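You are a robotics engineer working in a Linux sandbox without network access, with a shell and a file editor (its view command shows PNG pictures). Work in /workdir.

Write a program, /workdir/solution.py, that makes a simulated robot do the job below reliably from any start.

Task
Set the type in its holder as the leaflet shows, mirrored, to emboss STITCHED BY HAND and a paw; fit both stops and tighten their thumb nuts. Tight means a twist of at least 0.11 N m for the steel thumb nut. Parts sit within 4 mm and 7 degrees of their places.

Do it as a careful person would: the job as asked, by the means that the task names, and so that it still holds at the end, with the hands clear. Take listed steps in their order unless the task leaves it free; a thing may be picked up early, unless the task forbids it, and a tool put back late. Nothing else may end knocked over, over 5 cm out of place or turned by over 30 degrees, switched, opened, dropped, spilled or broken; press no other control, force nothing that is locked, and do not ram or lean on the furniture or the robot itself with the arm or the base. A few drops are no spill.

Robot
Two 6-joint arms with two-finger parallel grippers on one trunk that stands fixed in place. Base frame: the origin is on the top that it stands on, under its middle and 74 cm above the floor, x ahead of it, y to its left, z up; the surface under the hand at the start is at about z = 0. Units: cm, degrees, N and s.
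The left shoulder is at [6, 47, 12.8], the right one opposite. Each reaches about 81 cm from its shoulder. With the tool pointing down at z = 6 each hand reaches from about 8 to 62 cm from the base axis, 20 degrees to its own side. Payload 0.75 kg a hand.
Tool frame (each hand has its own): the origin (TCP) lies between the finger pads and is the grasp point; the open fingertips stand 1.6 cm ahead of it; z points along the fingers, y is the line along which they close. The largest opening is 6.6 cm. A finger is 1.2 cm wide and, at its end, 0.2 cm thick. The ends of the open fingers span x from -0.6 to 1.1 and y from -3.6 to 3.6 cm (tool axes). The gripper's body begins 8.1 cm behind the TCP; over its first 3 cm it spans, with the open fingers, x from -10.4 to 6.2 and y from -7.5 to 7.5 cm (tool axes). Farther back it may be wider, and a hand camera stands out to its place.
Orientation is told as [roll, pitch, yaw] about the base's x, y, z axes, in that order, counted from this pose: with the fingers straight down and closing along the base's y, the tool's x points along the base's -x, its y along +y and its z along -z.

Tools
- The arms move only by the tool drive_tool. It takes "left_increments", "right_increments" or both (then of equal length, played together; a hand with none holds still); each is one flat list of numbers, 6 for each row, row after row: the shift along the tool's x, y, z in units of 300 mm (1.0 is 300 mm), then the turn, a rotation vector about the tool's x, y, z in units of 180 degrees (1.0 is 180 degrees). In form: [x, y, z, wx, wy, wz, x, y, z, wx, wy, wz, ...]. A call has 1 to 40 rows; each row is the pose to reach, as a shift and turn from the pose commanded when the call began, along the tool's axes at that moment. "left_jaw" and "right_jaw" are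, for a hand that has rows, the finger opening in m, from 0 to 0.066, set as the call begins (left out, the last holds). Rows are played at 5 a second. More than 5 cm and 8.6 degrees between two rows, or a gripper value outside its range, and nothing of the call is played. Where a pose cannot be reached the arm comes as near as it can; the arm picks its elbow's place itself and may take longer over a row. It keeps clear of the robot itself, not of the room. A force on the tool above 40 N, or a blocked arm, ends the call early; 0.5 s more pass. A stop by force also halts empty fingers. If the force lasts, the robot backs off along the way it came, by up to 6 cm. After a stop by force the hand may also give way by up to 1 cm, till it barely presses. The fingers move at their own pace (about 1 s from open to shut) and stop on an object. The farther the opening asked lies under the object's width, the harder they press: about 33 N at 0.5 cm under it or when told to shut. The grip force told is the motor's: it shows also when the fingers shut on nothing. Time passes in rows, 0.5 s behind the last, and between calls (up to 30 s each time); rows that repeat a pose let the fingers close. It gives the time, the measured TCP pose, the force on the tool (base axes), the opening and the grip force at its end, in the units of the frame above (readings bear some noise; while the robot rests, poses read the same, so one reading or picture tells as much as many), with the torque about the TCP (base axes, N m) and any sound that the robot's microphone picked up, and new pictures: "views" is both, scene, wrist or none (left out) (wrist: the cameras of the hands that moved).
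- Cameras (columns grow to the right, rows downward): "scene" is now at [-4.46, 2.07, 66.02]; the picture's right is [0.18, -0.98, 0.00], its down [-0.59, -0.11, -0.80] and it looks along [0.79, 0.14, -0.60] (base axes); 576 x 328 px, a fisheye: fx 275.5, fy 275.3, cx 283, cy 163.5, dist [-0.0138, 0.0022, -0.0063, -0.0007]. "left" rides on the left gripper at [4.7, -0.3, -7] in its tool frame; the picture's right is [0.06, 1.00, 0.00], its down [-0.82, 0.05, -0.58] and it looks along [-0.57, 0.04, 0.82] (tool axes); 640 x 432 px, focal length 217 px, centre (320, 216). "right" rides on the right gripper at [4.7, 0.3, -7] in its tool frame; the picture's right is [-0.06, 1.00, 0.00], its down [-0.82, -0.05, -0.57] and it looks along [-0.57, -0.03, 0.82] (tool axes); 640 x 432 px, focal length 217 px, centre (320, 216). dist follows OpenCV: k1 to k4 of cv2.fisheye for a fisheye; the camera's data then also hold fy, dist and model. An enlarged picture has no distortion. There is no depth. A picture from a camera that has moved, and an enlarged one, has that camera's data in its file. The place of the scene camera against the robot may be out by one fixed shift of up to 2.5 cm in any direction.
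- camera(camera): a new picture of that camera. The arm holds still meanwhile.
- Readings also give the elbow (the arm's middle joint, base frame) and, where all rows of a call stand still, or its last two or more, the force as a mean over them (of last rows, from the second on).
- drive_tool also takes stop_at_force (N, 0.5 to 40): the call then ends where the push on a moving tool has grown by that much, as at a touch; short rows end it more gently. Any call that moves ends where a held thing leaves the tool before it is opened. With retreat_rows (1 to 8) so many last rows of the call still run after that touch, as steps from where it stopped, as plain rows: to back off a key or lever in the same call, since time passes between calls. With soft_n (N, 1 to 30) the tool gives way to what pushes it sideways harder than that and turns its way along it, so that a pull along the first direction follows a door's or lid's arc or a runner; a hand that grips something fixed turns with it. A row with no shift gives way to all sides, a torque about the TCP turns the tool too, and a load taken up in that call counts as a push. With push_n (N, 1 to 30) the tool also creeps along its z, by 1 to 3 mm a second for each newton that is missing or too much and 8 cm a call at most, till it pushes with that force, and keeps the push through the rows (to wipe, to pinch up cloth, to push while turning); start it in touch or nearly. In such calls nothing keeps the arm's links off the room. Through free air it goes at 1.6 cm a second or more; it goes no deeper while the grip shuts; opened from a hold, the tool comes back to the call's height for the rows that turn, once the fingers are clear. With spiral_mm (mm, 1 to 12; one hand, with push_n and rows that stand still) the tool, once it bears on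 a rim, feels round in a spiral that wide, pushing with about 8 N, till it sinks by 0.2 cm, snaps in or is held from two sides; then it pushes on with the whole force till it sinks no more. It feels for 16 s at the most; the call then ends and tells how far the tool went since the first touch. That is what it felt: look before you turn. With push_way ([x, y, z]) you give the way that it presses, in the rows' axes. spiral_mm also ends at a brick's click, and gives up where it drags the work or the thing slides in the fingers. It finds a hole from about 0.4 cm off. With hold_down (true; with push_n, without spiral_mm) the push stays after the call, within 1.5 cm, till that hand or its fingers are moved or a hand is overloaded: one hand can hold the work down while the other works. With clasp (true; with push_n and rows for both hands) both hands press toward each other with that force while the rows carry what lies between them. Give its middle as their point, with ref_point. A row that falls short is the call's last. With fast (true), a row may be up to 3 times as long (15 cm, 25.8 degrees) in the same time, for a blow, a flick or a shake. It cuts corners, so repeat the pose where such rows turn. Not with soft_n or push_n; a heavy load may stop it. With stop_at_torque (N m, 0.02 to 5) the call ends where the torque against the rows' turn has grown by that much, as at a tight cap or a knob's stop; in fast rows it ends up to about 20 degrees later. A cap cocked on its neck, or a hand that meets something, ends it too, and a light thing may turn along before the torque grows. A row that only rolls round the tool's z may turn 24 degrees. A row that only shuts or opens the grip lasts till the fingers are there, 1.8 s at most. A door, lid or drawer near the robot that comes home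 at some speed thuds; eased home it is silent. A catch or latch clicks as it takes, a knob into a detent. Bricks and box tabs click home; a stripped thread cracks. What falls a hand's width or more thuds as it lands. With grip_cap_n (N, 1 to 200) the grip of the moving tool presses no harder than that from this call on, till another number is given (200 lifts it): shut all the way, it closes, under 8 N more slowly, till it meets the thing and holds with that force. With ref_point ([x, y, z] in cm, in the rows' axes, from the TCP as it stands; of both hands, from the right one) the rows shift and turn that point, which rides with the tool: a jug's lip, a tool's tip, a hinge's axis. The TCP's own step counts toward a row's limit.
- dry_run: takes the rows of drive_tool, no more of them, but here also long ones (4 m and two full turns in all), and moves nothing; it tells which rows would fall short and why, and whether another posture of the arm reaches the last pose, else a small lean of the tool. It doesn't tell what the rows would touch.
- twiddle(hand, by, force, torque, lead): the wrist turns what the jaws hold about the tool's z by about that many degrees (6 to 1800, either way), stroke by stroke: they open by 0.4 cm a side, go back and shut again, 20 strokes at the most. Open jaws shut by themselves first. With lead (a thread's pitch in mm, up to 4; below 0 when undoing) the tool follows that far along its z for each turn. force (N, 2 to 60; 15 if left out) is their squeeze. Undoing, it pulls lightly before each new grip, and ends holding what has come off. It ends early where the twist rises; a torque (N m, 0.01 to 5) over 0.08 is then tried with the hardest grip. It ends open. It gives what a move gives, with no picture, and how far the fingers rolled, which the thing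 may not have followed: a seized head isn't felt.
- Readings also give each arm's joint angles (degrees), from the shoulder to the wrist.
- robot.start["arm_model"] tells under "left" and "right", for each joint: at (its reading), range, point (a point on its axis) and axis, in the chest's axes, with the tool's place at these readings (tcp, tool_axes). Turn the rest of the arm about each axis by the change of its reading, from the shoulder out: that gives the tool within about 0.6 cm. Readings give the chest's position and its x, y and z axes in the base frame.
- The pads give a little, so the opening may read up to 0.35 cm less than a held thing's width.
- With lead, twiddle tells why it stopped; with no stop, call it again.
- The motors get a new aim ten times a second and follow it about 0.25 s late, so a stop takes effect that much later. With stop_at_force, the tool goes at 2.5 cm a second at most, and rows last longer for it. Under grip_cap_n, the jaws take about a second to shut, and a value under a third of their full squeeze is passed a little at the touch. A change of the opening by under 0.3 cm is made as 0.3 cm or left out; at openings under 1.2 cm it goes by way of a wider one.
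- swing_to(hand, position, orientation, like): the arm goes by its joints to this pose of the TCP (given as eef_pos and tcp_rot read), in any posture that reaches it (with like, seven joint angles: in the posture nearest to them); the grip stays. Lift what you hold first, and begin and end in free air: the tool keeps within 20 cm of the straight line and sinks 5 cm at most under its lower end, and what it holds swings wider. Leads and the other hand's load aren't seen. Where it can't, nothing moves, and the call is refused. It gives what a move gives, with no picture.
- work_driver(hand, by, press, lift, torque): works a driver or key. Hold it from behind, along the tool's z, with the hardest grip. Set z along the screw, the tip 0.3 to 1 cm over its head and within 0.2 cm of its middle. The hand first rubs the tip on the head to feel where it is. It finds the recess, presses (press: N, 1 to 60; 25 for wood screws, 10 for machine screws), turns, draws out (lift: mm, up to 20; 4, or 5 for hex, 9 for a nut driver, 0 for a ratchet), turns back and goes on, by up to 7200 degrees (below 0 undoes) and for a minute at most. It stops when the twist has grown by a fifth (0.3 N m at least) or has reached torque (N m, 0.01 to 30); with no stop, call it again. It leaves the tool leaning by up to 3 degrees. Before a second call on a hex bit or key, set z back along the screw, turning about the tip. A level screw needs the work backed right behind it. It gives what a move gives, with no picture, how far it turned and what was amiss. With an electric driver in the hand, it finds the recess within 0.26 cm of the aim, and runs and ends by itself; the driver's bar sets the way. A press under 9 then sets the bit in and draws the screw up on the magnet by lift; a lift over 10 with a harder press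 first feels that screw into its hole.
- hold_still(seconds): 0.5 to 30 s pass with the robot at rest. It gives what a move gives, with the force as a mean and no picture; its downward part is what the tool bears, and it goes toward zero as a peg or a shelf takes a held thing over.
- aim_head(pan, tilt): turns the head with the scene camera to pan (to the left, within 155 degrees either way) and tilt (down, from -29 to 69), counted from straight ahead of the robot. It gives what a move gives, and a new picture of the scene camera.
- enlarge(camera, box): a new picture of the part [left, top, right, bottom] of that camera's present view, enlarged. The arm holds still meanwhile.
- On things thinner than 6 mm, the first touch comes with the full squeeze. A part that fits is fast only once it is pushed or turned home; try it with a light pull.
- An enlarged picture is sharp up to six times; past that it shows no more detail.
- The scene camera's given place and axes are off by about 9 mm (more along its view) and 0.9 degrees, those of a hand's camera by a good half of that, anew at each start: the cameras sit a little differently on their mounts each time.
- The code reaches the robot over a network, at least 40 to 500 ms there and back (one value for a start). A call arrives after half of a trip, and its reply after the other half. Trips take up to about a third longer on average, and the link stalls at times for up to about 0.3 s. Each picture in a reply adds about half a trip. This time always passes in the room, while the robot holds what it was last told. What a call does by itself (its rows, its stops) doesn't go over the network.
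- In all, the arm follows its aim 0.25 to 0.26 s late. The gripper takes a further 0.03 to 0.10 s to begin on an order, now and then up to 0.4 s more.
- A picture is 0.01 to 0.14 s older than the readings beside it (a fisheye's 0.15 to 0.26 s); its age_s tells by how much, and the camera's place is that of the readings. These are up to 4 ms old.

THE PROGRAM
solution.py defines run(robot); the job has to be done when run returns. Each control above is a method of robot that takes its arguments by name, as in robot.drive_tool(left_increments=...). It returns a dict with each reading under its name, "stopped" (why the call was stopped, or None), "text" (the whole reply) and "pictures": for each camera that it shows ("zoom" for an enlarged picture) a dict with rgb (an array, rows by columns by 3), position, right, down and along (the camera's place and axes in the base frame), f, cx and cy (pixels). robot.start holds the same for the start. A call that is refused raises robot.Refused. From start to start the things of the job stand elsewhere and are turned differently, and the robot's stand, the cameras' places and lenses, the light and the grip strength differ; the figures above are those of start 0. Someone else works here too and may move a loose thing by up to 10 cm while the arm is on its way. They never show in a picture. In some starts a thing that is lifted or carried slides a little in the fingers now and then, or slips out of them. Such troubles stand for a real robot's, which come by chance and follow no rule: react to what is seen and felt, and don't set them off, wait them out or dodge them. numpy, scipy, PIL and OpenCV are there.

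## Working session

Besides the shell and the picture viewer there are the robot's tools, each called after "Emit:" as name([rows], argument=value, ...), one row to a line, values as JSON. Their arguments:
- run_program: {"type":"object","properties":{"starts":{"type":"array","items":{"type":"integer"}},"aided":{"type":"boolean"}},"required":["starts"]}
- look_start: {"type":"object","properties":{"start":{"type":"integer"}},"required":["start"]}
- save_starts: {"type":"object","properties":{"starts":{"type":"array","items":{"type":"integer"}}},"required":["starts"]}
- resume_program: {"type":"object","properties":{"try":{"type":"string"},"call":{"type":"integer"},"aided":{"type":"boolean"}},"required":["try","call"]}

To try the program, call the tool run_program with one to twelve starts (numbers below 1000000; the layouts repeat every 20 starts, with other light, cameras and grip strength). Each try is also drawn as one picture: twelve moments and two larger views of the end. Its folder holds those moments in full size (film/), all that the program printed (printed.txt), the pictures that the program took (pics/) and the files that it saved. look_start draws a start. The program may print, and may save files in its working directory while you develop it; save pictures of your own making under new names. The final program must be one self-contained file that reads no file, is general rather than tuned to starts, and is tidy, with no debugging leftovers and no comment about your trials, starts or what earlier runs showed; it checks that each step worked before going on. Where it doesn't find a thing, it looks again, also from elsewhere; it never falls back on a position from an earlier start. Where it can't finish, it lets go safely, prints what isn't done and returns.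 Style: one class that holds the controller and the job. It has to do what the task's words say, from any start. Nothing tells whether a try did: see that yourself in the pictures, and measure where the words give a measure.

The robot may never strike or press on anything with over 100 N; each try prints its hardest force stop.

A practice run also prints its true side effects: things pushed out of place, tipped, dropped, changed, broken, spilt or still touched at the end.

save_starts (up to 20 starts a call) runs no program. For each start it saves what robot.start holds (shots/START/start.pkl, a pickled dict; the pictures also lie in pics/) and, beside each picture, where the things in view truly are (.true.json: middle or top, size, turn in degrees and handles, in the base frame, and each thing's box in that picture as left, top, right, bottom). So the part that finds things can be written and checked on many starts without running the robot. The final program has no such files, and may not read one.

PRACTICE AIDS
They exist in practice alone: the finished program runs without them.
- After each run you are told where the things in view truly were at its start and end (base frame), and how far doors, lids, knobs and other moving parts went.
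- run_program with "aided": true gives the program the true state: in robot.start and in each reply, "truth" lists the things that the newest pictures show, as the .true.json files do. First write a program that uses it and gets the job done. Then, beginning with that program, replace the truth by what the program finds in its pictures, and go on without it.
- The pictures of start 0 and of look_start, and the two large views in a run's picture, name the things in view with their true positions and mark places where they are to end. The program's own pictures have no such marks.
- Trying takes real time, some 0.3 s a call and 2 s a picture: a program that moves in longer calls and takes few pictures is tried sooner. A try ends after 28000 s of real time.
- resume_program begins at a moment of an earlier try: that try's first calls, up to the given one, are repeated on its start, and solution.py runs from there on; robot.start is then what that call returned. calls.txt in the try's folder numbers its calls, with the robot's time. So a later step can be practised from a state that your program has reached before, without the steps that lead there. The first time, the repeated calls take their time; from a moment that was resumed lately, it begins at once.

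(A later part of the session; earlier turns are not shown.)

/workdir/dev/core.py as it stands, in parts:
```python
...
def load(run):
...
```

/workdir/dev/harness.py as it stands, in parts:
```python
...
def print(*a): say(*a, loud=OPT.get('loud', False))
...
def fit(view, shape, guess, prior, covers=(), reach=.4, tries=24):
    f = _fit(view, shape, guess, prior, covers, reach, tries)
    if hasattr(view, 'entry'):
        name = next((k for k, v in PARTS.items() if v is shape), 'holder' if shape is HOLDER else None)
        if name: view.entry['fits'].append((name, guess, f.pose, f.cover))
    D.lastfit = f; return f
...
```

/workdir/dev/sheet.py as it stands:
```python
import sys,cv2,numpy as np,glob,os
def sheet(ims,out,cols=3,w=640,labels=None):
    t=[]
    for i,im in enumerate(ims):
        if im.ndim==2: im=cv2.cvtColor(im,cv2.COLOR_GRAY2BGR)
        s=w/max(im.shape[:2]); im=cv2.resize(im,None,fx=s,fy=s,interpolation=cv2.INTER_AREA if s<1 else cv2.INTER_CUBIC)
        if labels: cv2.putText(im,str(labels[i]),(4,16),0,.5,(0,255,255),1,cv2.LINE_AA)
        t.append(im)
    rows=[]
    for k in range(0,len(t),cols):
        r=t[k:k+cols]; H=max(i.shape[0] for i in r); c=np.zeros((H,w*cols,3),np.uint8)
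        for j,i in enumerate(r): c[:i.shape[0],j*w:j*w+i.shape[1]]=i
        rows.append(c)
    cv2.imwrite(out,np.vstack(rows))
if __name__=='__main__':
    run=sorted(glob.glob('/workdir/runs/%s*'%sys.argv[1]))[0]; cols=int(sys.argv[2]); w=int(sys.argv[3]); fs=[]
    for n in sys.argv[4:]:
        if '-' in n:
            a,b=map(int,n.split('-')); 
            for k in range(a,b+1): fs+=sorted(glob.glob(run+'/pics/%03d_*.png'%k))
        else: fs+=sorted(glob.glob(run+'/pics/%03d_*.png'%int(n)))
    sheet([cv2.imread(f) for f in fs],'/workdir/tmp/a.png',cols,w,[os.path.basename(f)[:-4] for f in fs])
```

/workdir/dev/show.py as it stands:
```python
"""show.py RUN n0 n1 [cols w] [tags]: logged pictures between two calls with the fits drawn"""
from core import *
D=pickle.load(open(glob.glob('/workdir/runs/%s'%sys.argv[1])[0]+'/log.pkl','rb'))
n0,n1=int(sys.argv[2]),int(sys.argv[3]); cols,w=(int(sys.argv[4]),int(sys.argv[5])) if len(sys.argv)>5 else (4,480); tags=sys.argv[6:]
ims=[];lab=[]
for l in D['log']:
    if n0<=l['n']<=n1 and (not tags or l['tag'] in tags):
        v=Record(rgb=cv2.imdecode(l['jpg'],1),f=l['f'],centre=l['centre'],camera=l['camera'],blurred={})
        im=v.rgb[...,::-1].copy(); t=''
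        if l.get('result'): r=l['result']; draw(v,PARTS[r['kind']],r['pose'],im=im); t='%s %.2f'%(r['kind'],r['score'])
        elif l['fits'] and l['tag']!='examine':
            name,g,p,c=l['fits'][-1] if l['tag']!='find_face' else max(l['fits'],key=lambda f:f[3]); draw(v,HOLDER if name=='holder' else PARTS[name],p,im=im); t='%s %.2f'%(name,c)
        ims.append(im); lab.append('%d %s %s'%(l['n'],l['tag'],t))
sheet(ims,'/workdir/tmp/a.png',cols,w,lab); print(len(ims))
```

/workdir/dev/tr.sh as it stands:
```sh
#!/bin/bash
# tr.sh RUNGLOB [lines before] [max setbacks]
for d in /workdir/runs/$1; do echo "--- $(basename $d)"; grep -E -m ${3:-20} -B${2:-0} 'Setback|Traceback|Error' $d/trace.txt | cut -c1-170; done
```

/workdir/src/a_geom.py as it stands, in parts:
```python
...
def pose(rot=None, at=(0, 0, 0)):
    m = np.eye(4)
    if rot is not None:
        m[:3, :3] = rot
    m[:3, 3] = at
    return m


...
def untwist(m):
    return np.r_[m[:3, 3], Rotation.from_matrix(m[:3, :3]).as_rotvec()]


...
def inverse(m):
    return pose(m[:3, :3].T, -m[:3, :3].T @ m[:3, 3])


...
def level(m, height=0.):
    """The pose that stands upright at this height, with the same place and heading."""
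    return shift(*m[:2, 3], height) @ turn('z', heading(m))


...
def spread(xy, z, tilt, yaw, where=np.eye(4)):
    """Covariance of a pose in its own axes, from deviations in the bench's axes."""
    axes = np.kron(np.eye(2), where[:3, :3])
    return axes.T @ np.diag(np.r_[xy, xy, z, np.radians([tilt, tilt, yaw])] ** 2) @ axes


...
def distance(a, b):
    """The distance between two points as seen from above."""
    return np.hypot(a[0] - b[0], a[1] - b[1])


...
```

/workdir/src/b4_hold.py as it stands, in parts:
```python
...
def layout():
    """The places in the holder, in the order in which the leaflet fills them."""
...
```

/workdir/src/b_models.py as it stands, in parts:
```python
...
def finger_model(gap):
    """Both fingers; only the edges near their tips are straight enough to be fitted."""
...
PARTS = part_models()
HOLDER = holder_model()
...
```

View /workdir/start0/pics/000_scene.png

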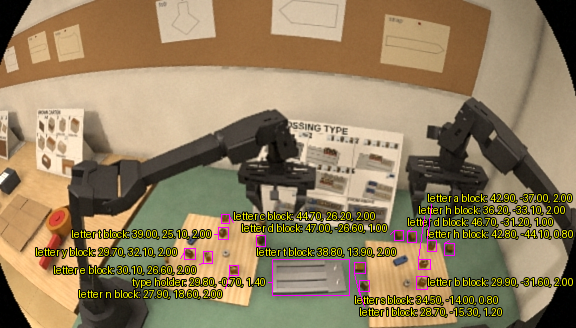

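```bash
cd /workdir; ls runs | tail -8; dev/tr.sh '015_start19' 14 2; dev/tr.sh '015_start5' 14 1
```

```text
012_start39
013_start19
013_start6
014_start19
015_start0
015_start19
015_start5
015_start6
--- 015_start19
 153   208  fitted S [-0.07 -0.04  0.02  0.11 -0.23  0.08] c0.91
 153   208 == advance T
 155   216   examine [45.1  33.17  1.77] T 1.13 lean 0 rests 1 [45.17 33.12  1.82]
 156   216  inspect T -> T 1.13 lean 0 [45.17 33.12  1.82]
 156   216  plan left tilt 0 room 0.36 open 3.2 goal None cpu 0.1
 164   232   load [ 0.13  0.01  0.03  0.21 -0.26 -0.12] c0.81 gap 1.88
 166   236   load [-0.    0.   -0.    0.01 -0.05 -0.01] c0.82 gap 1.88
 167   236   holder [-0.17 -0.08  0.06 -0.62  0.02  0.24] c0.68 z 0.07 lean 0.9
 169   238   load [-0.   -0.    0.   -0.07  0.21  0.03] c0.73 gap 1.88
 170   238   holder [-0.03 -0.03 -0.1   0.13  0.26 -0.1 ] c0.59 z -0.02 lean 0.9
 173   242   touch: miss(holder axes) [ 0.11 -0.08  0.73] F [-2.5, 3.9, 11.3]
 174   244   touch: miss(holder axes) [ 0.01 -0.06  0.66] F [-13.9, 18.9, 7.1]
 177   247   holder [ 0.06  0.02 -0.07  0.31 -0.19 -0.34] c0.64 z -0.09 lean 0.5
 178   247  fitted T [ 0.15 -0.01  0.53 -0.21 -3.64  1.91] c0.70
 178   247 Setback: the T does not sit in its place
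--
 443   698  fitted Y [ 0.12  0.1   0.1   0.53 -0.61 -0.  ] c0.80
 443   698 == advance space
 445   707   examine [46.1  28.17  1.65] space 1.00 lean 12 rests 0 [46.48 28.21  1.66]
 446   707  inspect space -> space 1.00 lean 12 [46.48 28.21  1.66]
 446   707  plan left tilt 13 room 0.36 open 3.2 goal None cpu 0.1
 454   720   load [-0.29  0.    0.05  0.03  0.75  0.21] c0.96 gap 1.88
 456   726   load [-0.01 -0.01 -0.02 -0.18  0.02  0.1 ] c0.91 gap 1.88
 457   726   holder [ 0.02 -0.03  0.06 -0.15 -0.34  0.09] c0.70 z 0.01 lean 0.1
 459   728   load [-0.07 -0.01 -0.01 -0.39  1.91  0.22] c0.86 gap 1.88
 460   728   holder [-0.01  0.    0.05 -0.18  0.04  0.15] c0.68 z 0.06 lean 0.2
 463   733   touch: miss(holder axes) [ 0.14 -0.06  0.41] F [2.1, -4.8, 13.3]
 464   735   touch: miss(holder axes) [-0.08 -0.24  0.57] F [-13.4, 21.5, 3.1]
 467   737   holder [ 0.04  0.03 -0.09  0.18 -0.06 -0.22] c0.73 z -0.03 lean 0.1
 468   737  fitted space [ 0.25  0.01  0.71 -1.7   0.9  -0.26] c0.60
 468   737 Setback: the space does not sit in its place
--- 015_start5
 157   245  fitted S [ 0.1  -0.02  0.1   0.22 -0.46 -0.19] c0.88
 157   245 == advance T
 159   252   examine [34.85 35.9   1.98] T 1.12 lean 0 rests 1 [34.76 35.92  1.91]
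 160   252  inspect T -> T 1.12 lean 0 [34.76 35.92  1.91]
 160   252  plan left tilt 0 room 0.36 open 3.2 goal None cpu 0.1
 167   263   load [ 0.    0.01  0.04  0.39 -0.59  0.16] c0.82 gap 1.89
 170   274   load [-0.    0.   -0.    0.02  0.12 -0.01] c0.81 gap 1.89
 171   274   holder [ 0.07  0.02  0.18 -0.14  0.12  0.17] c0.71 z 0.09 lean 0.5
 173   276   load [-0.03 -0.01 -0.01 -0.15  0.58  0.06] c0.69 gap 1.89
 174   276   holder [-0.06 -0.02 -0.05 -0.41  0.15 -0.02] c0.60 z 0.04 lean 0.9
 177   282   touch: miss(holder axes) [-0.12  0.03  0.03] F [2.7, -1.4, 4.6]
 178   283   touch: miss(holder axes) [-0.53  0.05  0.01] F [-1.8, -2.2, 3.4]
 181   287   holder [ 0.02  0.01 -0.07  0.46 -0.27 -0.02] c0.73 z -0.03 lean 0.4
 182   287  fitted T [-0.55  0.04  0.01  0.19  1.52 -0.05] c0.81
 182   287 Setback: the T does not sit in its place
```

```bash
cd /workdir; grep -h -E 'touch|fitted' runs/015_start{0,19,6}/trace.txt | cut -c1-130 | head -120
```

```text
 132   160   touch: miss(holder axes) [-0.04  0.02  0.06] F [1.7, 1.1, 8.5]
 150   181   touch: miss(holder axes) [-0.03 -0.14  0.02] F [-0.5, -2.1, 7.1]
 170   221   touch: miss(holder axes) [0.   0.06 0.15] F [2.8, -1.9, 4.7]
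 181   245   touch: miss(holder axes) [ 0.02  0.   -0.03] F [0.4, 0.6, -7.0]
 198   279   touch: miss(holder axes) [ 0.1  -0.03  0.14] F [-1.2, 1.8, 7.4]
 216   312   touch: miss(holder axes) [-0.07 -0.06  0.23] F [1.0, -0.8, 7.4]
 236   333   touch: miss(holder axes) [ 0.04 -0.02  0.02] F [0.0, -0.1, 7.3]
 237   334   touch: miss(holder axes) [-0.04  0.04  0.03] F [-6.5, -18.7, -0.4]
 241   336  fitted S [ 0.    0.04  0.09  0.55  0.4  -0.24] c0.83
 260   360   touch: miss(holder axes) [-0.13  0.03  0.08] F [1.4, -3.9, 8.3]
 261   362   touch: miss(holder axes) [-0.14 -0.01  0.05] F [4.5, -13.5, -0.5]
 265   364  fitted T [-0.08 -0.03  0.12  0.6   0.52 -0.11] c0.78
 284   384   touch: miss(holder axes) [-0.02 -0.01  0.06] F [0.4, 0.9, 3.4]
 285   386   touch: miss(holder axes) [-0.07 -0.03  0.02] F [-5.6, -15.4, -1.4]
 289   388  fitted I [ 0.12 -0.03  0.23  0.3  -0.85 -0.31] c0.69
 307   413   touch: miss(holder axes) [0.   0.01 0.15] F [-5.1, 12.0, -0.8]
 308   414   touch: miss(holder axes) [-0.08 -0.    0.02] F [7.4, -15.2, -1.9]
 312   417  fitted T [ 0.11  0.03  0.21  0.72 -0.74 -0.09] c0.59
 330   445   touch: miss(holder axes) [ 0.03 -0.03  0.08] F [1.9, -3.9, 8.0]
 331   446   touch: miss(holder axes) [-0.12 -0.03  0.06] F [6.0, -15.7, -0.8]
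 335   448  fitted C [-0.15  0.01  0.1   1.   -0.51 -0.05] c0.80
 356   471   touch: miss(holder axes) [ 0.15 -0.02  0.11] F [-0.1, 0.5, 3.5]
 357   472   touch: miss(holder axes) [-0.12  0.03  0.03] F [-3.8, -11.0, 0.0]
 361   475  fitted H [-0.02  0.06  0.16  0.63  0.54 -0.04] c0.70
 381   508   touch: miss(holder axes) [-0.04 -0.02  0.01] F [4.9, -9.8, 12.6]
 382   509   touch: miss(holder axes) [-0.22  0.03 -0.03] F [7.9, -18.8, 0.6]
 386   512  fitted E [-0.01  0.03  0.14  0.48 -0.21 -0.36] c0.79
 406   536   touch: miss(holder axes) [ 0.01 -0.02  0.03] F [0.2, 0.6, 2.9]
 407   537   touch: miss(holder axes) [-0.12  0.04  0.04] F [-4.1, -11.1, 0.2]
 411   539  fitted D [ 0.    0.03  0.11  0.09 -0.01 -0.08] c0.82
 425   559   touch: miss(holder axes) [ 0.03  0.13 -0.01] F [-0.3, 3.7, 10.2]
 447   584   touch: miss(holder axes) [ 0.1  -0.01 -0.11] F [-1.3, -1.2, 2.2]
 448   586   touch: miss(holder axes) [-0.03 -0.01 -0.15] F [6.8, -12.7, -1.8]
 452   588  fitted B [-0.   -0.01  0.05  0.08 -0.24 -0.15] c0.82
 471   615   touch: miss(holder axes) [-0.06 -0.03  0.01] F [0.0, -3.5, 8.8]
 472   616   touch: miss(holder axes) [-0.08 -0.03  0.03] F [6.4, -13.5, -1.9]
 476   618  fitted Y [-0.03 -0.03  0.02 -0.03 -0.31  0.02] c0.90
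 496   641   touch: miss(holder axes) [-0.06 -0.    0.06] F [0.4, -3.7, 4.3]
 497   642   touch: miss(holder axes) [-0.05 -0.   -0.08] F [7.5, -15.4, -1.7]
 501   644  fitted space [ 0.04  0.01  0.   -0.25  0.1   0.5 ] c0.86
 521   666   touch: miss(holder axes) [-0.03 -0.06 -0.06] F [-6.0, -10.3, 3.9]
 522   668   touch: miss(holder axes) [-0.15 -0.06 -0.01] F [-7.4, -19.0, -1.3]
 526   670  fitted H [ 0.08 -0.02  0.09  0.14 -0.73 -0.12] c0.81
 545   694   touch: miss(holder axes) [ 0.02  0.02 -0.01] F [-1.5, -2.3, 5.8]
 546   696   touch: miss(holder axes) [-0.04 -0.02 -0.03] F [-7.0, -18.5, 0.1]
 550   698  fitted A [ 0.05  0.01  0.05  0.33 -0.28 -0.14] c0.79
 570   722   touch: miss(holder axes) [-0.09 -0.03  0.1 ] F [2.6, -5.2, 3.1]
 571   723   touch: miss(holder axes) [-0.19 -0.06 -0.12] F [7.3, -15.4, -2.6]
 575   725  fitted N [ 0.04 -0.02 -0.02  0.05 -0.18 -0.14] c0.82
 597   750   touch: miss(holder axes) [ 0.09  0.08 -0.13] F [-6.3, 7.4, -7.1]
 616   769   touch: miss(holder axes) [ 0.1   0.13 -0.08] F [-5.9, -8.7, -6.2]
 635   788   touch: miss(holder axes) [ 0.05  0.1  -0.14] F [-5.7, 8.7, -6.0]
 654   807   touch: miss(holder axes) [ 0.09  0.09 -0.  ] F [-5.6, -7.6, -6.2]
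 673   825   touch: miss(holder axes) [-0.06  0.03  0.09] F [-6.7, 9.0, -6.1]
 692   845   touch: miss(holder axes) [ 0.01  0.11 -0.1 ] F [-6.3, -8.7, -5.4]
 711   864   touch: miss(holder axes) [-0.01  0.06 -0.02] F [-6.7, 7.7, -6.0]
 127   174   touch: miss(holder axes) [-0.05  0.01  0.03] F [-0.7, 1.2, 3.1]
 148   203   touch: miss(holder axes) [ 0.13 -0.01 -0.06] F [2.1, -3.2, 3.5]
 149   205   touch: miss(holder axes) [-0.13 -0.05 -0.03] F [-4.9, 4.9, 2.5]
 153   208  fitted S [-0.07 -0.04  0.02  0.11 -0.23  0.08] c0.91
 173   242   touch: miss(holder axes) [ 0.11 -0.08  0.73] F [-2.5, 3.9, 11.3]
 174   244   touch: miss(holder axes) [ 0.01 -0.06  0.66] F [-13.9, 18.9, 7.1]
 178   247  fitted T [ 0.15 -0.01  0.53 -0.21 -3.64  1.91] c0.70
 179   249   touch: miss(holder axes) [ 0.06 -0.06  0.18] F [-1.4, 0.0, -5.9]
 199   282   touch: miss(holder axes) [0.01 0.04 0.02] F [0.6, -1.3, 8.3]
 200   284   touch: miss(holder axes) [-0.05  0.03  0.03] F [-9.4, 12.6, 1.2]
 204   286  fitted T [-0.01 -0.03  0.09  0.32  0.16  0.07] c0.87
 225   324   touch: miss(holder axes) [-0.04 -0.03  0.1 ] F [0.5, 4.2, 2.6]
 226   326   touch: miss(holder axes) [-0.07 -0.02  0.12] F [-10.0, -17.3, -2.0]
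 230   328  fitted I [ 0.03 -0.06  0.14  0.53 -0.24  0.17] c0.64
 248   375   touch: miss(holder axes) [ 0.01 -0.    0.1 ] F [-0.1, -0.4, 8.3]
 270   414   touch: miss(holder axes) [-0.04 -0.04  0.06] F [2.7, -2.7, 11.4]
 271   416   touch: miss(holder axes) [-0.02 -0.03  0.06] F [-9.4, 13.0, -2.5]
 275   418  fitted T [0.01 0.   0.08 0.59 0.17 0.14] c0.81
 291   456   touch: miss(holder axes) [-0.11  0.06  0.19] F [0.6, -8.8, 15.3]
 314   492   touch: miss(holder axes) [ 0.02 -0.04  0.1 ] F [8.8, 19.7, -1.7]
 315   494   touch: miss(holder axes) [-0.08  0.03 -0.06] F [-9.1, -17.6, -2.3]
 319   496  fitted C [ 0.   -0.01  0.07  0.16  0.63 -0.97] c0.70
 339   525   touch: miss(holder axes) [-0.07 -0.04  0.08] F [1.0, 0.1, 3.0]
 340   526   touch: miss(holder axes) [-0.06 -0.01  0.09] F [-9.9, -17.6, -1.4]
 344   529  fitted H [ 0.08 -0.03  0.11  0.38 -0.82 -0.06] c0.68
 363   568   touch: miss(holder axes) [0.07 0.04 0.01] F [2.1, -2.4, 4.1]
 364   569   touch: miss(holder axes) [-0.   -0.05  0.07] F [-7.5, 11.2, 1.1]
 368   572  fitted E [ 0.08 -0.03  0.09  0.28 -0.09  0.23] c0.75
 389   616   touch: miss(holder axes) [-0.01 -0.06  0.09] F [1.1, 4.1, 4.9]
 390   618   touch: miss(holder axes) [-0.06  0.01 -0.01] F [-8.4, -16.5, -0.7]
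 394   620  fitted D [ 0.   -0.    0.07  0.16 -0.24  0.06] c0.71
 413   653   touch: miss(holder axes) [-0.09 -0.04 -0.04] F [2.2, 3.8, 8.9]
 414   655   touch: miss(holder axes) [-0.07  0.04 -0.02] F [-12.5, -16.5, -1.4]
 418   658  fitted B [ 0.07  0.06  0.01  0.18 -0.09  0.12] c0.79
 438   694   touch: miss(holder axes) [0.16 0.03 0.03] F [1.6, -5.1, 3.0]
 439   695   touch: miss(holder axes) [-0.    0.03  0.09] F [-12.1, 18.6, -2.0]
 443   698  fitted Y [ 0.12  0.1   0.1   0.53 -0.61 -0.  ] c0.80
 463   733   touch: miss(holder axes) [ 0.14 -0.06  0.41] F [2.1, -4.8, 13.3]
 464   735   touch: miss(holder axes) [-0.08 -0.24  0.57] F [-13.4, 21.5, 3.1]
 468   737  fitted space [ 0.25  0.01  0.71 -1.7   0.9  -0.26] c0.60
 469   740   touch: miss(holder axes) [ 0.1  -0.29  0.68] F [-1.0, 2.7, -6.0]
 492   775   touch: miss(holder axes) [ 0.06 -0.11 -0.12] F [-6.2, 9.1, -6.5]
 511   799   touch: miss(holder axes) [ 0.08  0.13 -0.01] F [-6.7, -9.3, -5.3]
 530   822   touch: miss(holder axes) [-0.06  0.03 -0.23] F [-7.0, 9.9, -6.5]
 549   845   touch: miss(holder axes) [ 0.1   0.01 -0.12] F [-6.2, -8.6, -6.2]
 568   869   touch: miss(holder axes) [-0.07 -0.   -0.11] F [-6.9, 9.8, -5.8]
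 587   893   touch: miss(holder axes) [ 0.    0.03 -0.04] F [-6.1, -8.0, -6.5]
 136   183   touch: miss(holder axes) [-0.03  0.08  0.06] F [-0.3, 2.0, 12.9]
 145   197   touch: miss(holder axes) [ 0.01 -0.08  0.08] F [0.2, 1.3, -5.7]
 170   230   touch: miss(holder axes) [0.05 0.01 0.04] F [1.5, -4.2, 3.3]
 171   231   touch: miss(holder axes) [-0.13  0.01  0.16] F [-14.6, 19.7, -0.3]
 175   234  fitted S [-0.09  0.03  0.11  0.04 -0.49  1.37] c0.91
 193   272   touch: miss(holder axes) [0.06 0.05 0.01] F [11.5, -15.6, -0.2]
 194   274   touch: miss(holder axes) [-0.08 -0.03  0.05] F [-11.8, 16.0, -1.9]
 198   276  fitted T [ 0.05 -0.01  0.1   0.7   0.15 -0.03] c0.81
 218   310   touch: miss(holder axes) [-0.14  0.01 -0.  ] F [1.4, 1.0, 3.0]
 219   312   touch: miss(holder axes) [-0.04 -0.03  0.23] F [-9.7, -13.4, -1.7]
 223   314  fitted I [ 0.13 -0.02  0.27  0.8  -0.71  0.01] c0.69
 244   346   touch: miss(holder axes) [-0.02  0.05 -0.02] F [1.7, -3.0, 7.2]
 245   347   touch: miss(holder axes) [-0.13  0.06  0.06] F [-10.0, 13.8, -0.5]
 249   350  fitted T [ 0.02  0.01  0.11  0.77  0.12 -0.07] c0.71
 269   384   touch: miss(holder axes) [0.07 0.04 0.02] F [-3.0, 7.7, 4.7]
 270   385   touch: miss(holder axes) [ 0.05 -0.03  0.22] F [-8.7, 14.3, 0.3]
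 274   388  fitted C [ 0.1   0.05  0.21  1.39 -2.24 -0.35] c0.81
```

```bash
cd /workdir/dev; python show.py 015_start19 166 178 3 640; sed -n '/^ 1[6-9][0-9] /p' ../runs/015_start19/trace.txt | cut -c1-150
```

```text
6
 164   232   load [ 0.13  0.01  0.03  0.21 -0.26 -0.12] c0.81 gap 1.88
 166   236   load [-0.    0.   -0.    0.01 -0.05 -0.01] c0.82 gap 1.88
 167   236   holder [-0.17 -0.08  0.06 -0.62  0.02  0.24] c0.68 z 0.07 lean 0.9
 169   238   load [-0.   -0.    0.   -0.07  0.21  0.03] c0.73 gap 1.88
 170   238   holder [-0.03 -0.03 -0.1   0.13  0.26 -0.1 ] c0.59 z -0.02 lean 0.9
 173   242   touch: miss(holder axes) [ 0.11 -0.08  0.73] F [-2.5, 3.9, 11.3]
 174   244   touch: miss(holder axes) [ 0.01 -0.06  0.66] F [-13.9, 18.9, 7.1]
 177   247   holder [ 0.06  0.02 -0.07  0.31 -0.19 -0.34] c0.64 z -0.09 lean 0.5
 178   247  fitted T [ 0.15 -0.01  0.53 -0.21 -3.64  1.91] c0.70
 178   247 Setback: the T does not sit in its place
 179   249   touch: miss(holder axes) [ 0.06 -0.06  0.18] F [-1.4, 0.0, -5.9]
 180   250 == advance T
 182   258   examine [35.46  3.55  2.26] T 1.11 lean 0 rests 1 [35.38  3.61  1.89]
 183   258  inspect T -> T 1.11 lean 0 [35.38  3.61  1.89]
 183   258  plan left tilt 0 room 0.36 open 3.2 goal None cpu 0.1
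 190   273   load [-0.13 -0.    0.02 -0.17 -0.47 -0.13] c0.84 gap 1.88
 192   275   load [-0.  0. -0. -0.  0.  0.] c0.84 gap 1.88
 193   275   holder [-0.01  0.02  0.16 -0.11 -0.1   0.16] c0.61 z 0.06 lean 0.6
 195   277   load [-0.   -0.   -0.   -0.01  0.13  0.02] c0.82 gap 1.88
 196   277   holder [-0.02 -0.05 -0.03 -0.12  0.11  0.26] c0.56 z 0.04 lean 0.7
 199   282   touch: miss(holder axes) [0.01 0.04 0.02] F [0.6, -1.3, 8.3]
```

View /workdir/tmp/a.png

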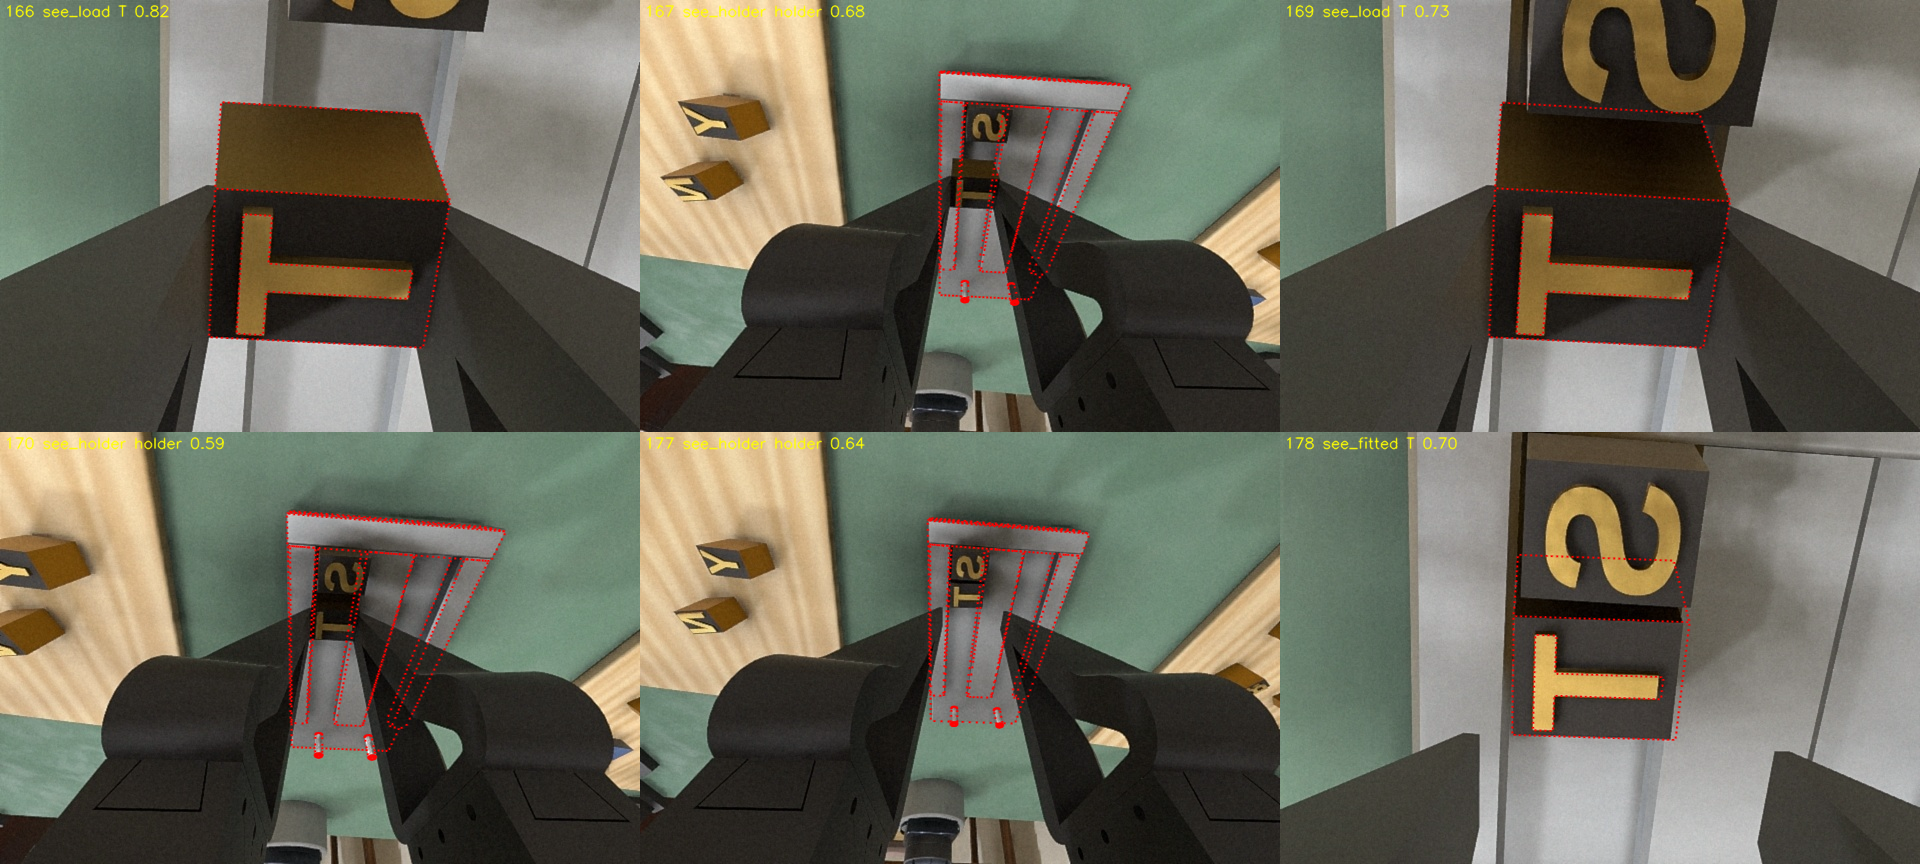

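```bash
cd /workdir; dev/tr.sh '015_start6' 32 2 | tail -48; ls runs/015_start6; cat runs/015_start6/*.txt | grep -i -E 'moved|someone|slip' | head
```

```text
 120   147   examine [ 33.54 -15.49   1.4 ] D 1.13 lean 0 rests 1 [ 33.04 -15.51   2.  ]
 120   147 parts ['stop:1.06', 'N:0.83', 'Y:1.14', 'T:1.12', 'paw:1.07', 'E:1.13', 'T:1.12', 'C:1.11', 'nut:1.06', 'space:1.03', 'stop:1.13', '1.6:1.04@89', 'nut:0.92', '
 120   147 == advance S
 122   150   examine [ 40.28 -15.07   1.88] S 1.17 lean 0 rests 1 [ 40.43 -14.91   1.97]
 123   150  inspect S -> S 1.17 lean 0 [ 40.43 -14.91   1.97]
 123   150  plan right tilt 0 room 0.36 open 2.7 goal [14. -6.  0.] lean 0 cpu 0.2
 131   167   load [-0.    0.13  0.07  0.46  0.03 -0.3 ] c0.87 gap 1.40
 134   180   load [-0.    0.    0.    0.    0.09 -0.04] c0.87 gap 1.40
 136   183   touch: miss(holder axes) [-0.03  0.08  0.06] F [-0.3, 2.0, 12.9]
 138   186 == advance S
 140   187   examine [13.98 -5.91  1.14] S 1.07 lean 0 rests 1 [13.92 -5.95  1.15]
 141   187  inspect S -> S 1.07 lean 0 [13.92 -5.95  1.15]
 141   187  plan left tilt 0 room 0.36 open 3.2 goal None cpu 0.1
 144   195 Setback: the S is not where it was
--
 337   490   load [-0.    0.    0.    0.08  0.15  0.  ] c0.83 gap 1.90
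 338   490   holder [ 0.05  0.14  0.08  0.24  0.18 -0.11] c0.79 z 0.08 lean 0.4
 340   493   load [-0.01 -0.    0.   -0.1   0.19  0.14] c0.77 gap 1.90
 341   493   holder [-0.02  0.   -0.04  0.14  0.1   0.07] c0.81 z 0.04 lean 0.2
 344   497   touch: miss(holder axes) [ 0.04 -0.02  0.09] F [1.6, 1.3, 3.2]
 345   498   touch: miss(holder axes) [ 0.01 -0.    0.12] F [-9.3, -17.1, -2.2]
 348   501   holder [ 0.01 -0.01 -0.1  -0.11 -0.11  0.03] c0.80 z -0.06 lean 0.3
 349   501  fitted D [ 0.16 -0.01  0.22  1.17 -0.63 -0.36] c0.74
 349   501 == advance B
 351   507   examine [ 31.56 -32.13   1.93] B 1.05 lean 0 rests 1 [ 31.97 -32.     1.97]
 352   507  inspect B -> B 1.05 lean 0 [ 31.97 -32.     1.97]
 352   507  plan right tilt 1 room 0.36 open 3.2 goal None cpu 0.1
 359   516   load [-0.02  0.01 -0.02  0.51 -0.7  -0.13] c0.86 gap 1.89
 362   526   load [-0.    0.   -0.    0.03  0.08 -0.06] c0.85 gap 1.89
 363   526   holder [ 0.08 -0.11  0.13  0.41  0.48 -0.1 ] c0.65 z 0.07 lean 0.3
 365   528   load [ 0.    0.    0.    0.02  0.   -0.01] c0.86 gap 1.89
 366   528   holder [ 0.07  0.08  0.04 -0.03 -0.35 -0.1 ] c0.61 z 0.11 lean 0.2
 369   533   touch: miss(holder axes) [ 0.09  0.04 -0.09] F [1.7, 0.4, 4.0]
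 370   534   touch: miss(holder axes) [-0.1   0.06 -0.06] F [-13.0, -14.8, -0.7]
 373   537   holder [-0.02  0.01 -0.1   0.15  0.32  0.19] c0.69 z 0.01 lean 0.3
 374   537  fitted B [-0.07  0.04  0.04 -0.11 -0.24 -0.21] c0.85
 374   537 == advance Y
 377   547   examine [39.49 32.63  2.01] Y 1.20 lean 0 rests 1 [39.44 32.77  2.02]
 378   547  inspect Y -> Y 1.20 lean 0 [39.44 32.77  2.02]
 378   547  plan left tilt 0 room 0.36 open 3.2 goal None cpu 0.1
 385   561   load [ 0.04  0.    0.06  0.07 -0.81  0.16] c0.93 gap 1.90
 387   565   load [-0.    0.    0.01  0.02  0.16  0.04] c0.91 gap 1.90
 388   565   holder [-0.05 -0.06  0.03  0.13 -0.06 -0.36] c0.73 z 0.04 lean 0.4
 390   567   load [-0.01 -0.    0.   -0.06  0.43  0.03] c0.81 gap 1.90
 391   567   holder [ 0.02 -0.03  0.04 -0.08  0.15  0.26] c0.61 z 0.08 lean 0.4
 394   571   touch: miss(holder axes) [-0.21  0.01  0.01] F [12.1, -20.8, 1.2]
 395   573   touch: miss(holder axes) [-0.29  0.03  0.03] F [-6.0, 5.1, 0.8]
 396   574 Setback: a pose is out of reach
calls.txt
film
film.png
log.pkl
pics
printed.txt
solution.py
trace.txt
```

```bash
cd /workdir; sed -n '/^ 39[6-9] /p;/^ 4[0-3][0-9] /p' runs/015_start6/trace.txt | cut -c1-150 | head -30; sed -n '392,400p' runs/015_start6/calls.txt | cut -c1-220; cd dev; python show.py 015_start6 388 412 4 480
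```

```text
 396   574 Setback: a pose is out of reach
 397   575 == advance Y
 400   585   examine [ 36.43 -42.36   1.17] 1.5 0.92 lean 87 rests 0 [ 36.66 -42.37   1.99]
 405   595  inspect 1.6 -> H 0.96 lean 91 [ 36.74 -42.33   1.12]
 405   595  plan right tilt 43 room 0.36 open 2.8 goal [ 16. -24.   0.] lean 0 cpu 0.1
 412   609   load [-0.    0.01  0.04  0.28  0.07 -0.13] c0.73 gap 1.50
 414   616   load [ 0.    0.03 -0.    0.54  0.   -0.06] c0.70 gap 1.50
 416   619   touch: miss(holder axes) [ 0.09 -0.05  0.14] F [-1.9, -3.2, 15.5]
 418   622 == advance Y
 423   628   examine [ 37.13 -36.69   1.4 ] A 1.18 lean 0 rests 1 [ 36.31 -36.     1.97]
 426   631   examine [41.17 -1.69  1.4 ] None
 436   642   examine [40.55  5.78  1.4 ] None
 437   642   examine [38.71  5.99  1.4 ] None
 438   642   examine [37.13  6.2   1.4 ] None
 439   642   examine [35.7   6.39  1.4 ] None
392 568.9 s drive_tool
393 569.8 s drive_tool
394 571.0 s drive_tool
395 572.7 s drive_tool
396 574.2 s drive_tool
397 575.1 s swing_to
398 582.7 s drive_tool
399 584.9 s drive_tool
400 585.1 s enlarge
9
```

View /workdir/tmp/a.png

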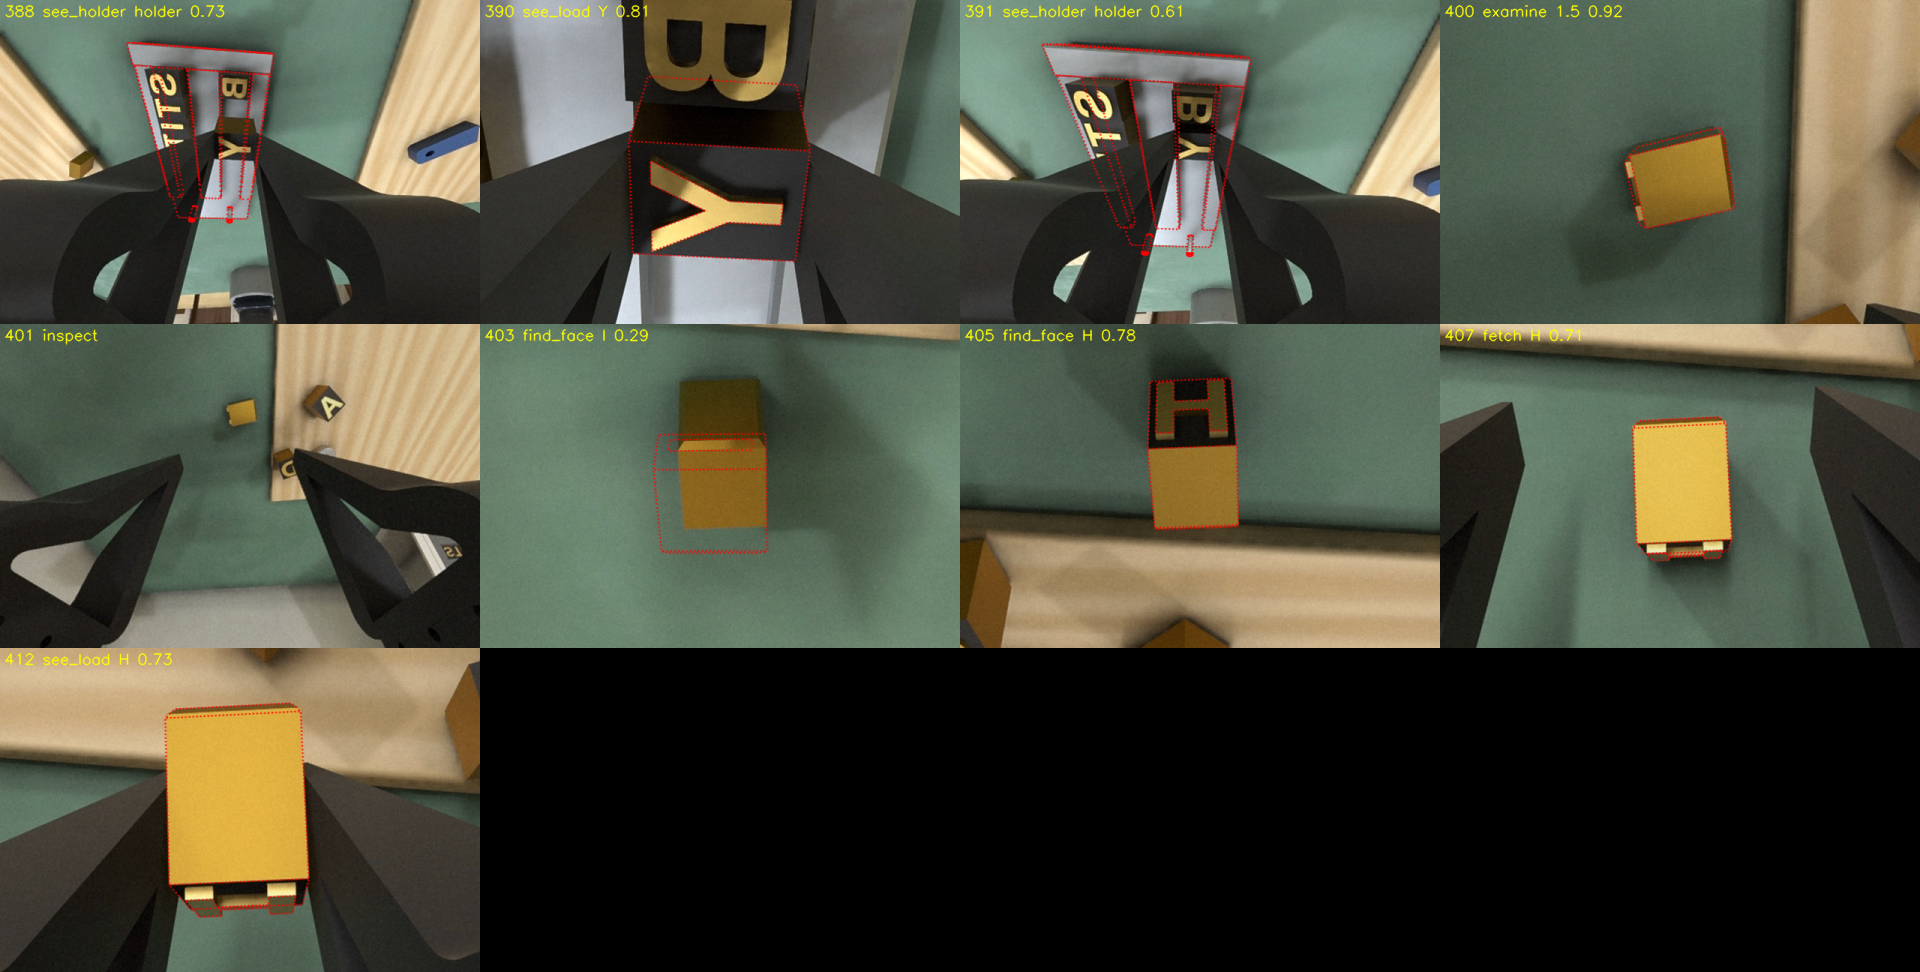

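```bash
cd /workdir/dev; cat core.py | head -40; cat > h1.py <<'E'
from core import *
def V(l): return Record(rgb=cv2.imdecode(l['jpg'],1),f=l['f'],centre=l['centre'],camera=l['camera'],blurred={})
def p6(m):
    v = untwist(m); return np.r_[v[:3], np.degrees(v[3:])]
np.set_printoptions(precision=2,suppress=True,linewidth=200)
P=layout(); out=[]
for run in sys.argv[1:]:
    D=pickle.load(open('/workdir/runs/%s/log.pkl'%run,'rb')); L=D['log']
    for a,b in zip(L,L[1:]):
        if a['tag']=='see_load' and b['tag']=='see_holder' and b['n']==a['n']+1 and a['fits'] and b['fits']:
            kind,_,lp,_=a['fits'][-1]; _,_,hp,c=b['fits'][-1]
            k=min((i for i,p in enumerate(P) if p.kind==kind),key=lambda i:distance((hp@P[i].pose)[:,3],lp[:,3]))
            covers=[(finger_model(a['gap']),a['tool']),(PARTS[kind],lp)]+[(PARTS[p.kind],hp@p.pose) for p in P[:k]]
            w=fit(V(b),HOLDER,level(b['holder']),spread(.25,.25,.8,1),covers,.5,60)
            z=fit(V(a),HOLDER,w.pose,4*w.cov+spread(.05,.03,.05,.1),covers,.2,40)
            at=P[k].pose
            d=p6(inverse(w.pose@at)@z.pose@at); o=p6(inverse(z.pose@at)@lp); out.append(d)
            print(a['n'],'%-5s'%kind,'c %.2f %.2f n%d'%(w.cover,z.cover,z.count),'refit',d,'load',o)
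print(np.mean(out,0),np.std(out,0))
E
python h1.py 015_start19
```

```text
import numpy as np, cv2, pickle, sys
from types import SimpleNamespace as Record
from functools import lru_cache
from itertools import product
from scipy.spatial import ConvexHull
from scipy.spatial.transform import Rotation
from scipy.optimize import least_squares
sys.path.insert(0,'/workdir/dev')
from sheet import sheet
np.set_printoptions(precision=2,suppress=True,linewidth=200)
exec(open('/workdir/src/a_geom.py').read())
def mkview(p):
    return Record(rgb=p['rgb'],f=p['f'],centre=np.array([p['cx'],p['cy']]),blurred={},camera=pose(Rotation.from_matrix(np.c_[p['right'],p['down'],p['along']]).as_matrix(),p['position']))
def draw(view,shape,where,covers=(),im=None,col=(0,0,255),z=1):
    if im is None: im=cv2.resize(view.rgb[...,::-1],None,fx=z,fy=z,interpolation=cv2.INTER_CUBIC)
    for u in visible_edges(view,shape,where,covers,5/z)[1]: cv2.circle(im,tuple(((u*z-.5)*16).astype(int).tolist()),8,col,-1,cv2.LINE_AA,4)
    return im
exec(open('/workdir/src/b_models.py').read())
exec(open('/workdir/src/b2_see.py').read())
exec(open('/workdir/src/b3_know.py').read())
import glob
def load(run):
    D=pickle.load(open(sorted(glob.glob('/workdir/runs/%s*'%run))[0]+'/log.pkl','rb'))
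    for l in D['log']:
        l['view']=Record(rgb=cv2.imdecode(l['jpg'],1),f=l['f'],centre=l['centre'],camera=l['camera'],blurred={})
    for name in ('left','right'):
        W=[l for l in D['log'] if l['arm']==name and l['view'].f<220]
        cast=colour_cast(W[1]['view'].rgb[:216]) if len(W)>1 else 0
        for l in D['log']:
            if l['arm']==name: l['view'].cast=getattr([a for a in D['arms'] if a.name==name][0],'cast',cast)
    return D
SURVEYS=['011_start20','011_start21','011_start22','010_start3']+['011_start%d'%k for k in range(24,30)]+['010_start10']+['012_start%d'%k for k in range(31,40)]
def mosaic(D,z=1.5,scale=14,x=(20,54),y=(-50,50),tag='station'):
    """top-down map, image up = +X, image right = -Y"""
    plane=shift((x[0]+x[1])/2,(y[0]+y[1])/2,z)@turn('z',-90)
    half=((y[1]-y[0])/2,(x[1]-x[0])/2)
    out=None
    for l in D['log']:
        if l['tag']==tag:
            v=l['view']; im=rectify(v,plane,half,scale)Traceback (most recent call last):
  File "/workdir/dev/h1.py", line 6, in <module>
    P=layout(); out=[]
      ^^^^^^
NameError: name 'layout' is not defined
```

```bash
cd /workdir/dev; sed -i "s#^import glob#exec(open('/workdir/src/b4_hold.py').read())\nimport glob#" core.py; python h1.py 015_start19
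```

```text
142 S     c 0.60 0.66 n237 refit [-0.03  0.02  0.04 -0.21 -0.16  0.46] load [-0.2   0.01  2.97  0.24  0.1   0.53]
145 S     c 0.59 0.65 n237 refit [-0.01 -0.    0.05 -0.01 -0.15  0.32] load [-0.45 -0.04  1.03 -0.15  0.49 -0.37]
166 T     c 0.67 0.63 n161 refit [ 0.   -0.    0.15  2.62 -0.46  0.05] load [-0.58  0.67  2.6  -1.4   0.72 -0.29]
169 T     c 0.59 0.68 n124 refit [ 0.01  0.03  0.17  2.24 -0.3   0.02] load [-0.33  0.19  0.71 -1.99  0.52  0.42]
192 T     c 0.60 0.61 n157 refit [ 0.    0.01  0.12  0.33 -0.3   0.33] load [-0.18  0.04  3.13 -0.2   0.23 -0.32]
195 T     c 0.56 0.59 n137 refit [ 0.    0.03  0.1   1.73 -0.19  0.13] load [-0.38 -0.03  0.94 -1.4   0.35 -0.28]
218 I     c 0.64 0.61 n203 refit [-0.01 -0.01  0.18  1.86 -0.58  0.25] load [-0.26  0.46  4.77 -0.32  0.21 -0.55]
221 I     c 0.66 0.58 n152 refit [ 0.    0.02  0.12  2.59 -0.25 -0.15] load [-0.35  0.03  0.55 -3.14  0.94 -0.06]
263 T     c 0.70 0.57 n162 refit [-0.01  0.01  0.14  0.95 -0.25  0.18] load [-0.24  0.43  3.04 -0.4  -0.09 -0.03]
266 T     c 0.69 0.62 n139 refit [-0.01  0.04  0.24  1.87 -0.6   0.03] load [-0.1   0.14  1.03 -1.42  0.46  0.1 ]
307 C     c 0.64 0.53 n120 refit [ 0.   -0.01  0.08  0.92  0.   -0.09] load [-0.49 -0.13  3.17 -0.8   0.37 -0.36]
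310 C     c 0.67 0.46 n119 refit [ 0.02 -0.02  0.05  0.48 -0.04 -0.44] load [-0.46 -0.15  0.81 -0.97  0.27  0.76]
332 H     c 0.68 0.52 n163 refit [-0.07  0.    0.07  1.11 -0.31  0.17] load [-0.21 -0.06  2.74 -1.77  0.59  0.4 ]
335 H     c 0.70 0.47 n164 refit [ 0.02  0.02  0.05  0.82 -0.18  0.22] load [-0.36 -0.15  1.11 -1.29  0.74 -0.34]
358 E     c 0.72 0.58 n142 refit [0.08 0.03 0.2  1.65 0.05 0.19] load [-0.62  0.28  2.66 -1.45 -0.16  0.28]
361 E     c 0.80 0.60 n125 refit [0.1  0.03 0.19 1.23 0.2  0.01] load [-0.41  0.05  0.98 -0.75  0.06  0.22]
382 D     c 0.72 0.51 n180 refit [-0.   -0.01  0.08  1.11 -0.84  0.14] load [-0.44 -0.34  2.9  -1.18  1.74 -0.2 ]
385 D     c 0.74 0.55 n117 refit [ 0.1  -0.03  0.2   2.    0.29 -0.11] load [-0.49 -0.06  0.86 -2.14 -0.14 -0.16]
406 B     c 0.50 0.59 n215 refit [ 0.05  0.02  0.04 -0.1  -0.13  0.27] load [-0.44  0.03  2.82 -0.65  0.43 -0.41]
409 B     c 0.48 0.60 n214 refit [ 0.01  0.03 -0.01  0.1   0.03  0.02] load [-0.43 -0.03  1.26 -0.14 -0.05 -0.29]
431 Y     c 0.65 0.60 n171 refit [ 0.01 -0.    0.07 -0.36 -0.17  0.09] load [-0.47  0.6   2.58  1.45 -0.35  0.04]
434 Y     c 0.52 0.49 n164 refit [ 0.01  0.    0.05 -0.51 -0.04  0.21] load [-0.42  0.27  0.78  0.67  2.48 -0.07]
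456 space c 0.67 0.62 n189 refit [ 0.   -0.01  0.05 -0.28 -0.09  0.06] load [-0.44  0.2   2.73  1.06  0.35 -0.25]
459 space c 0.65 0.55 n102 refit [ 0.    0.03  0.03 -0.07 -0.12  0.  ] load [-0.41 -0.08  0.89 -0.41  1.72  0.07]
[ 0.01  0.01  0.1   0.92 -0.19  0.1 ] [0.04 0.02 0.07 0.96 0.25 0.18]
```

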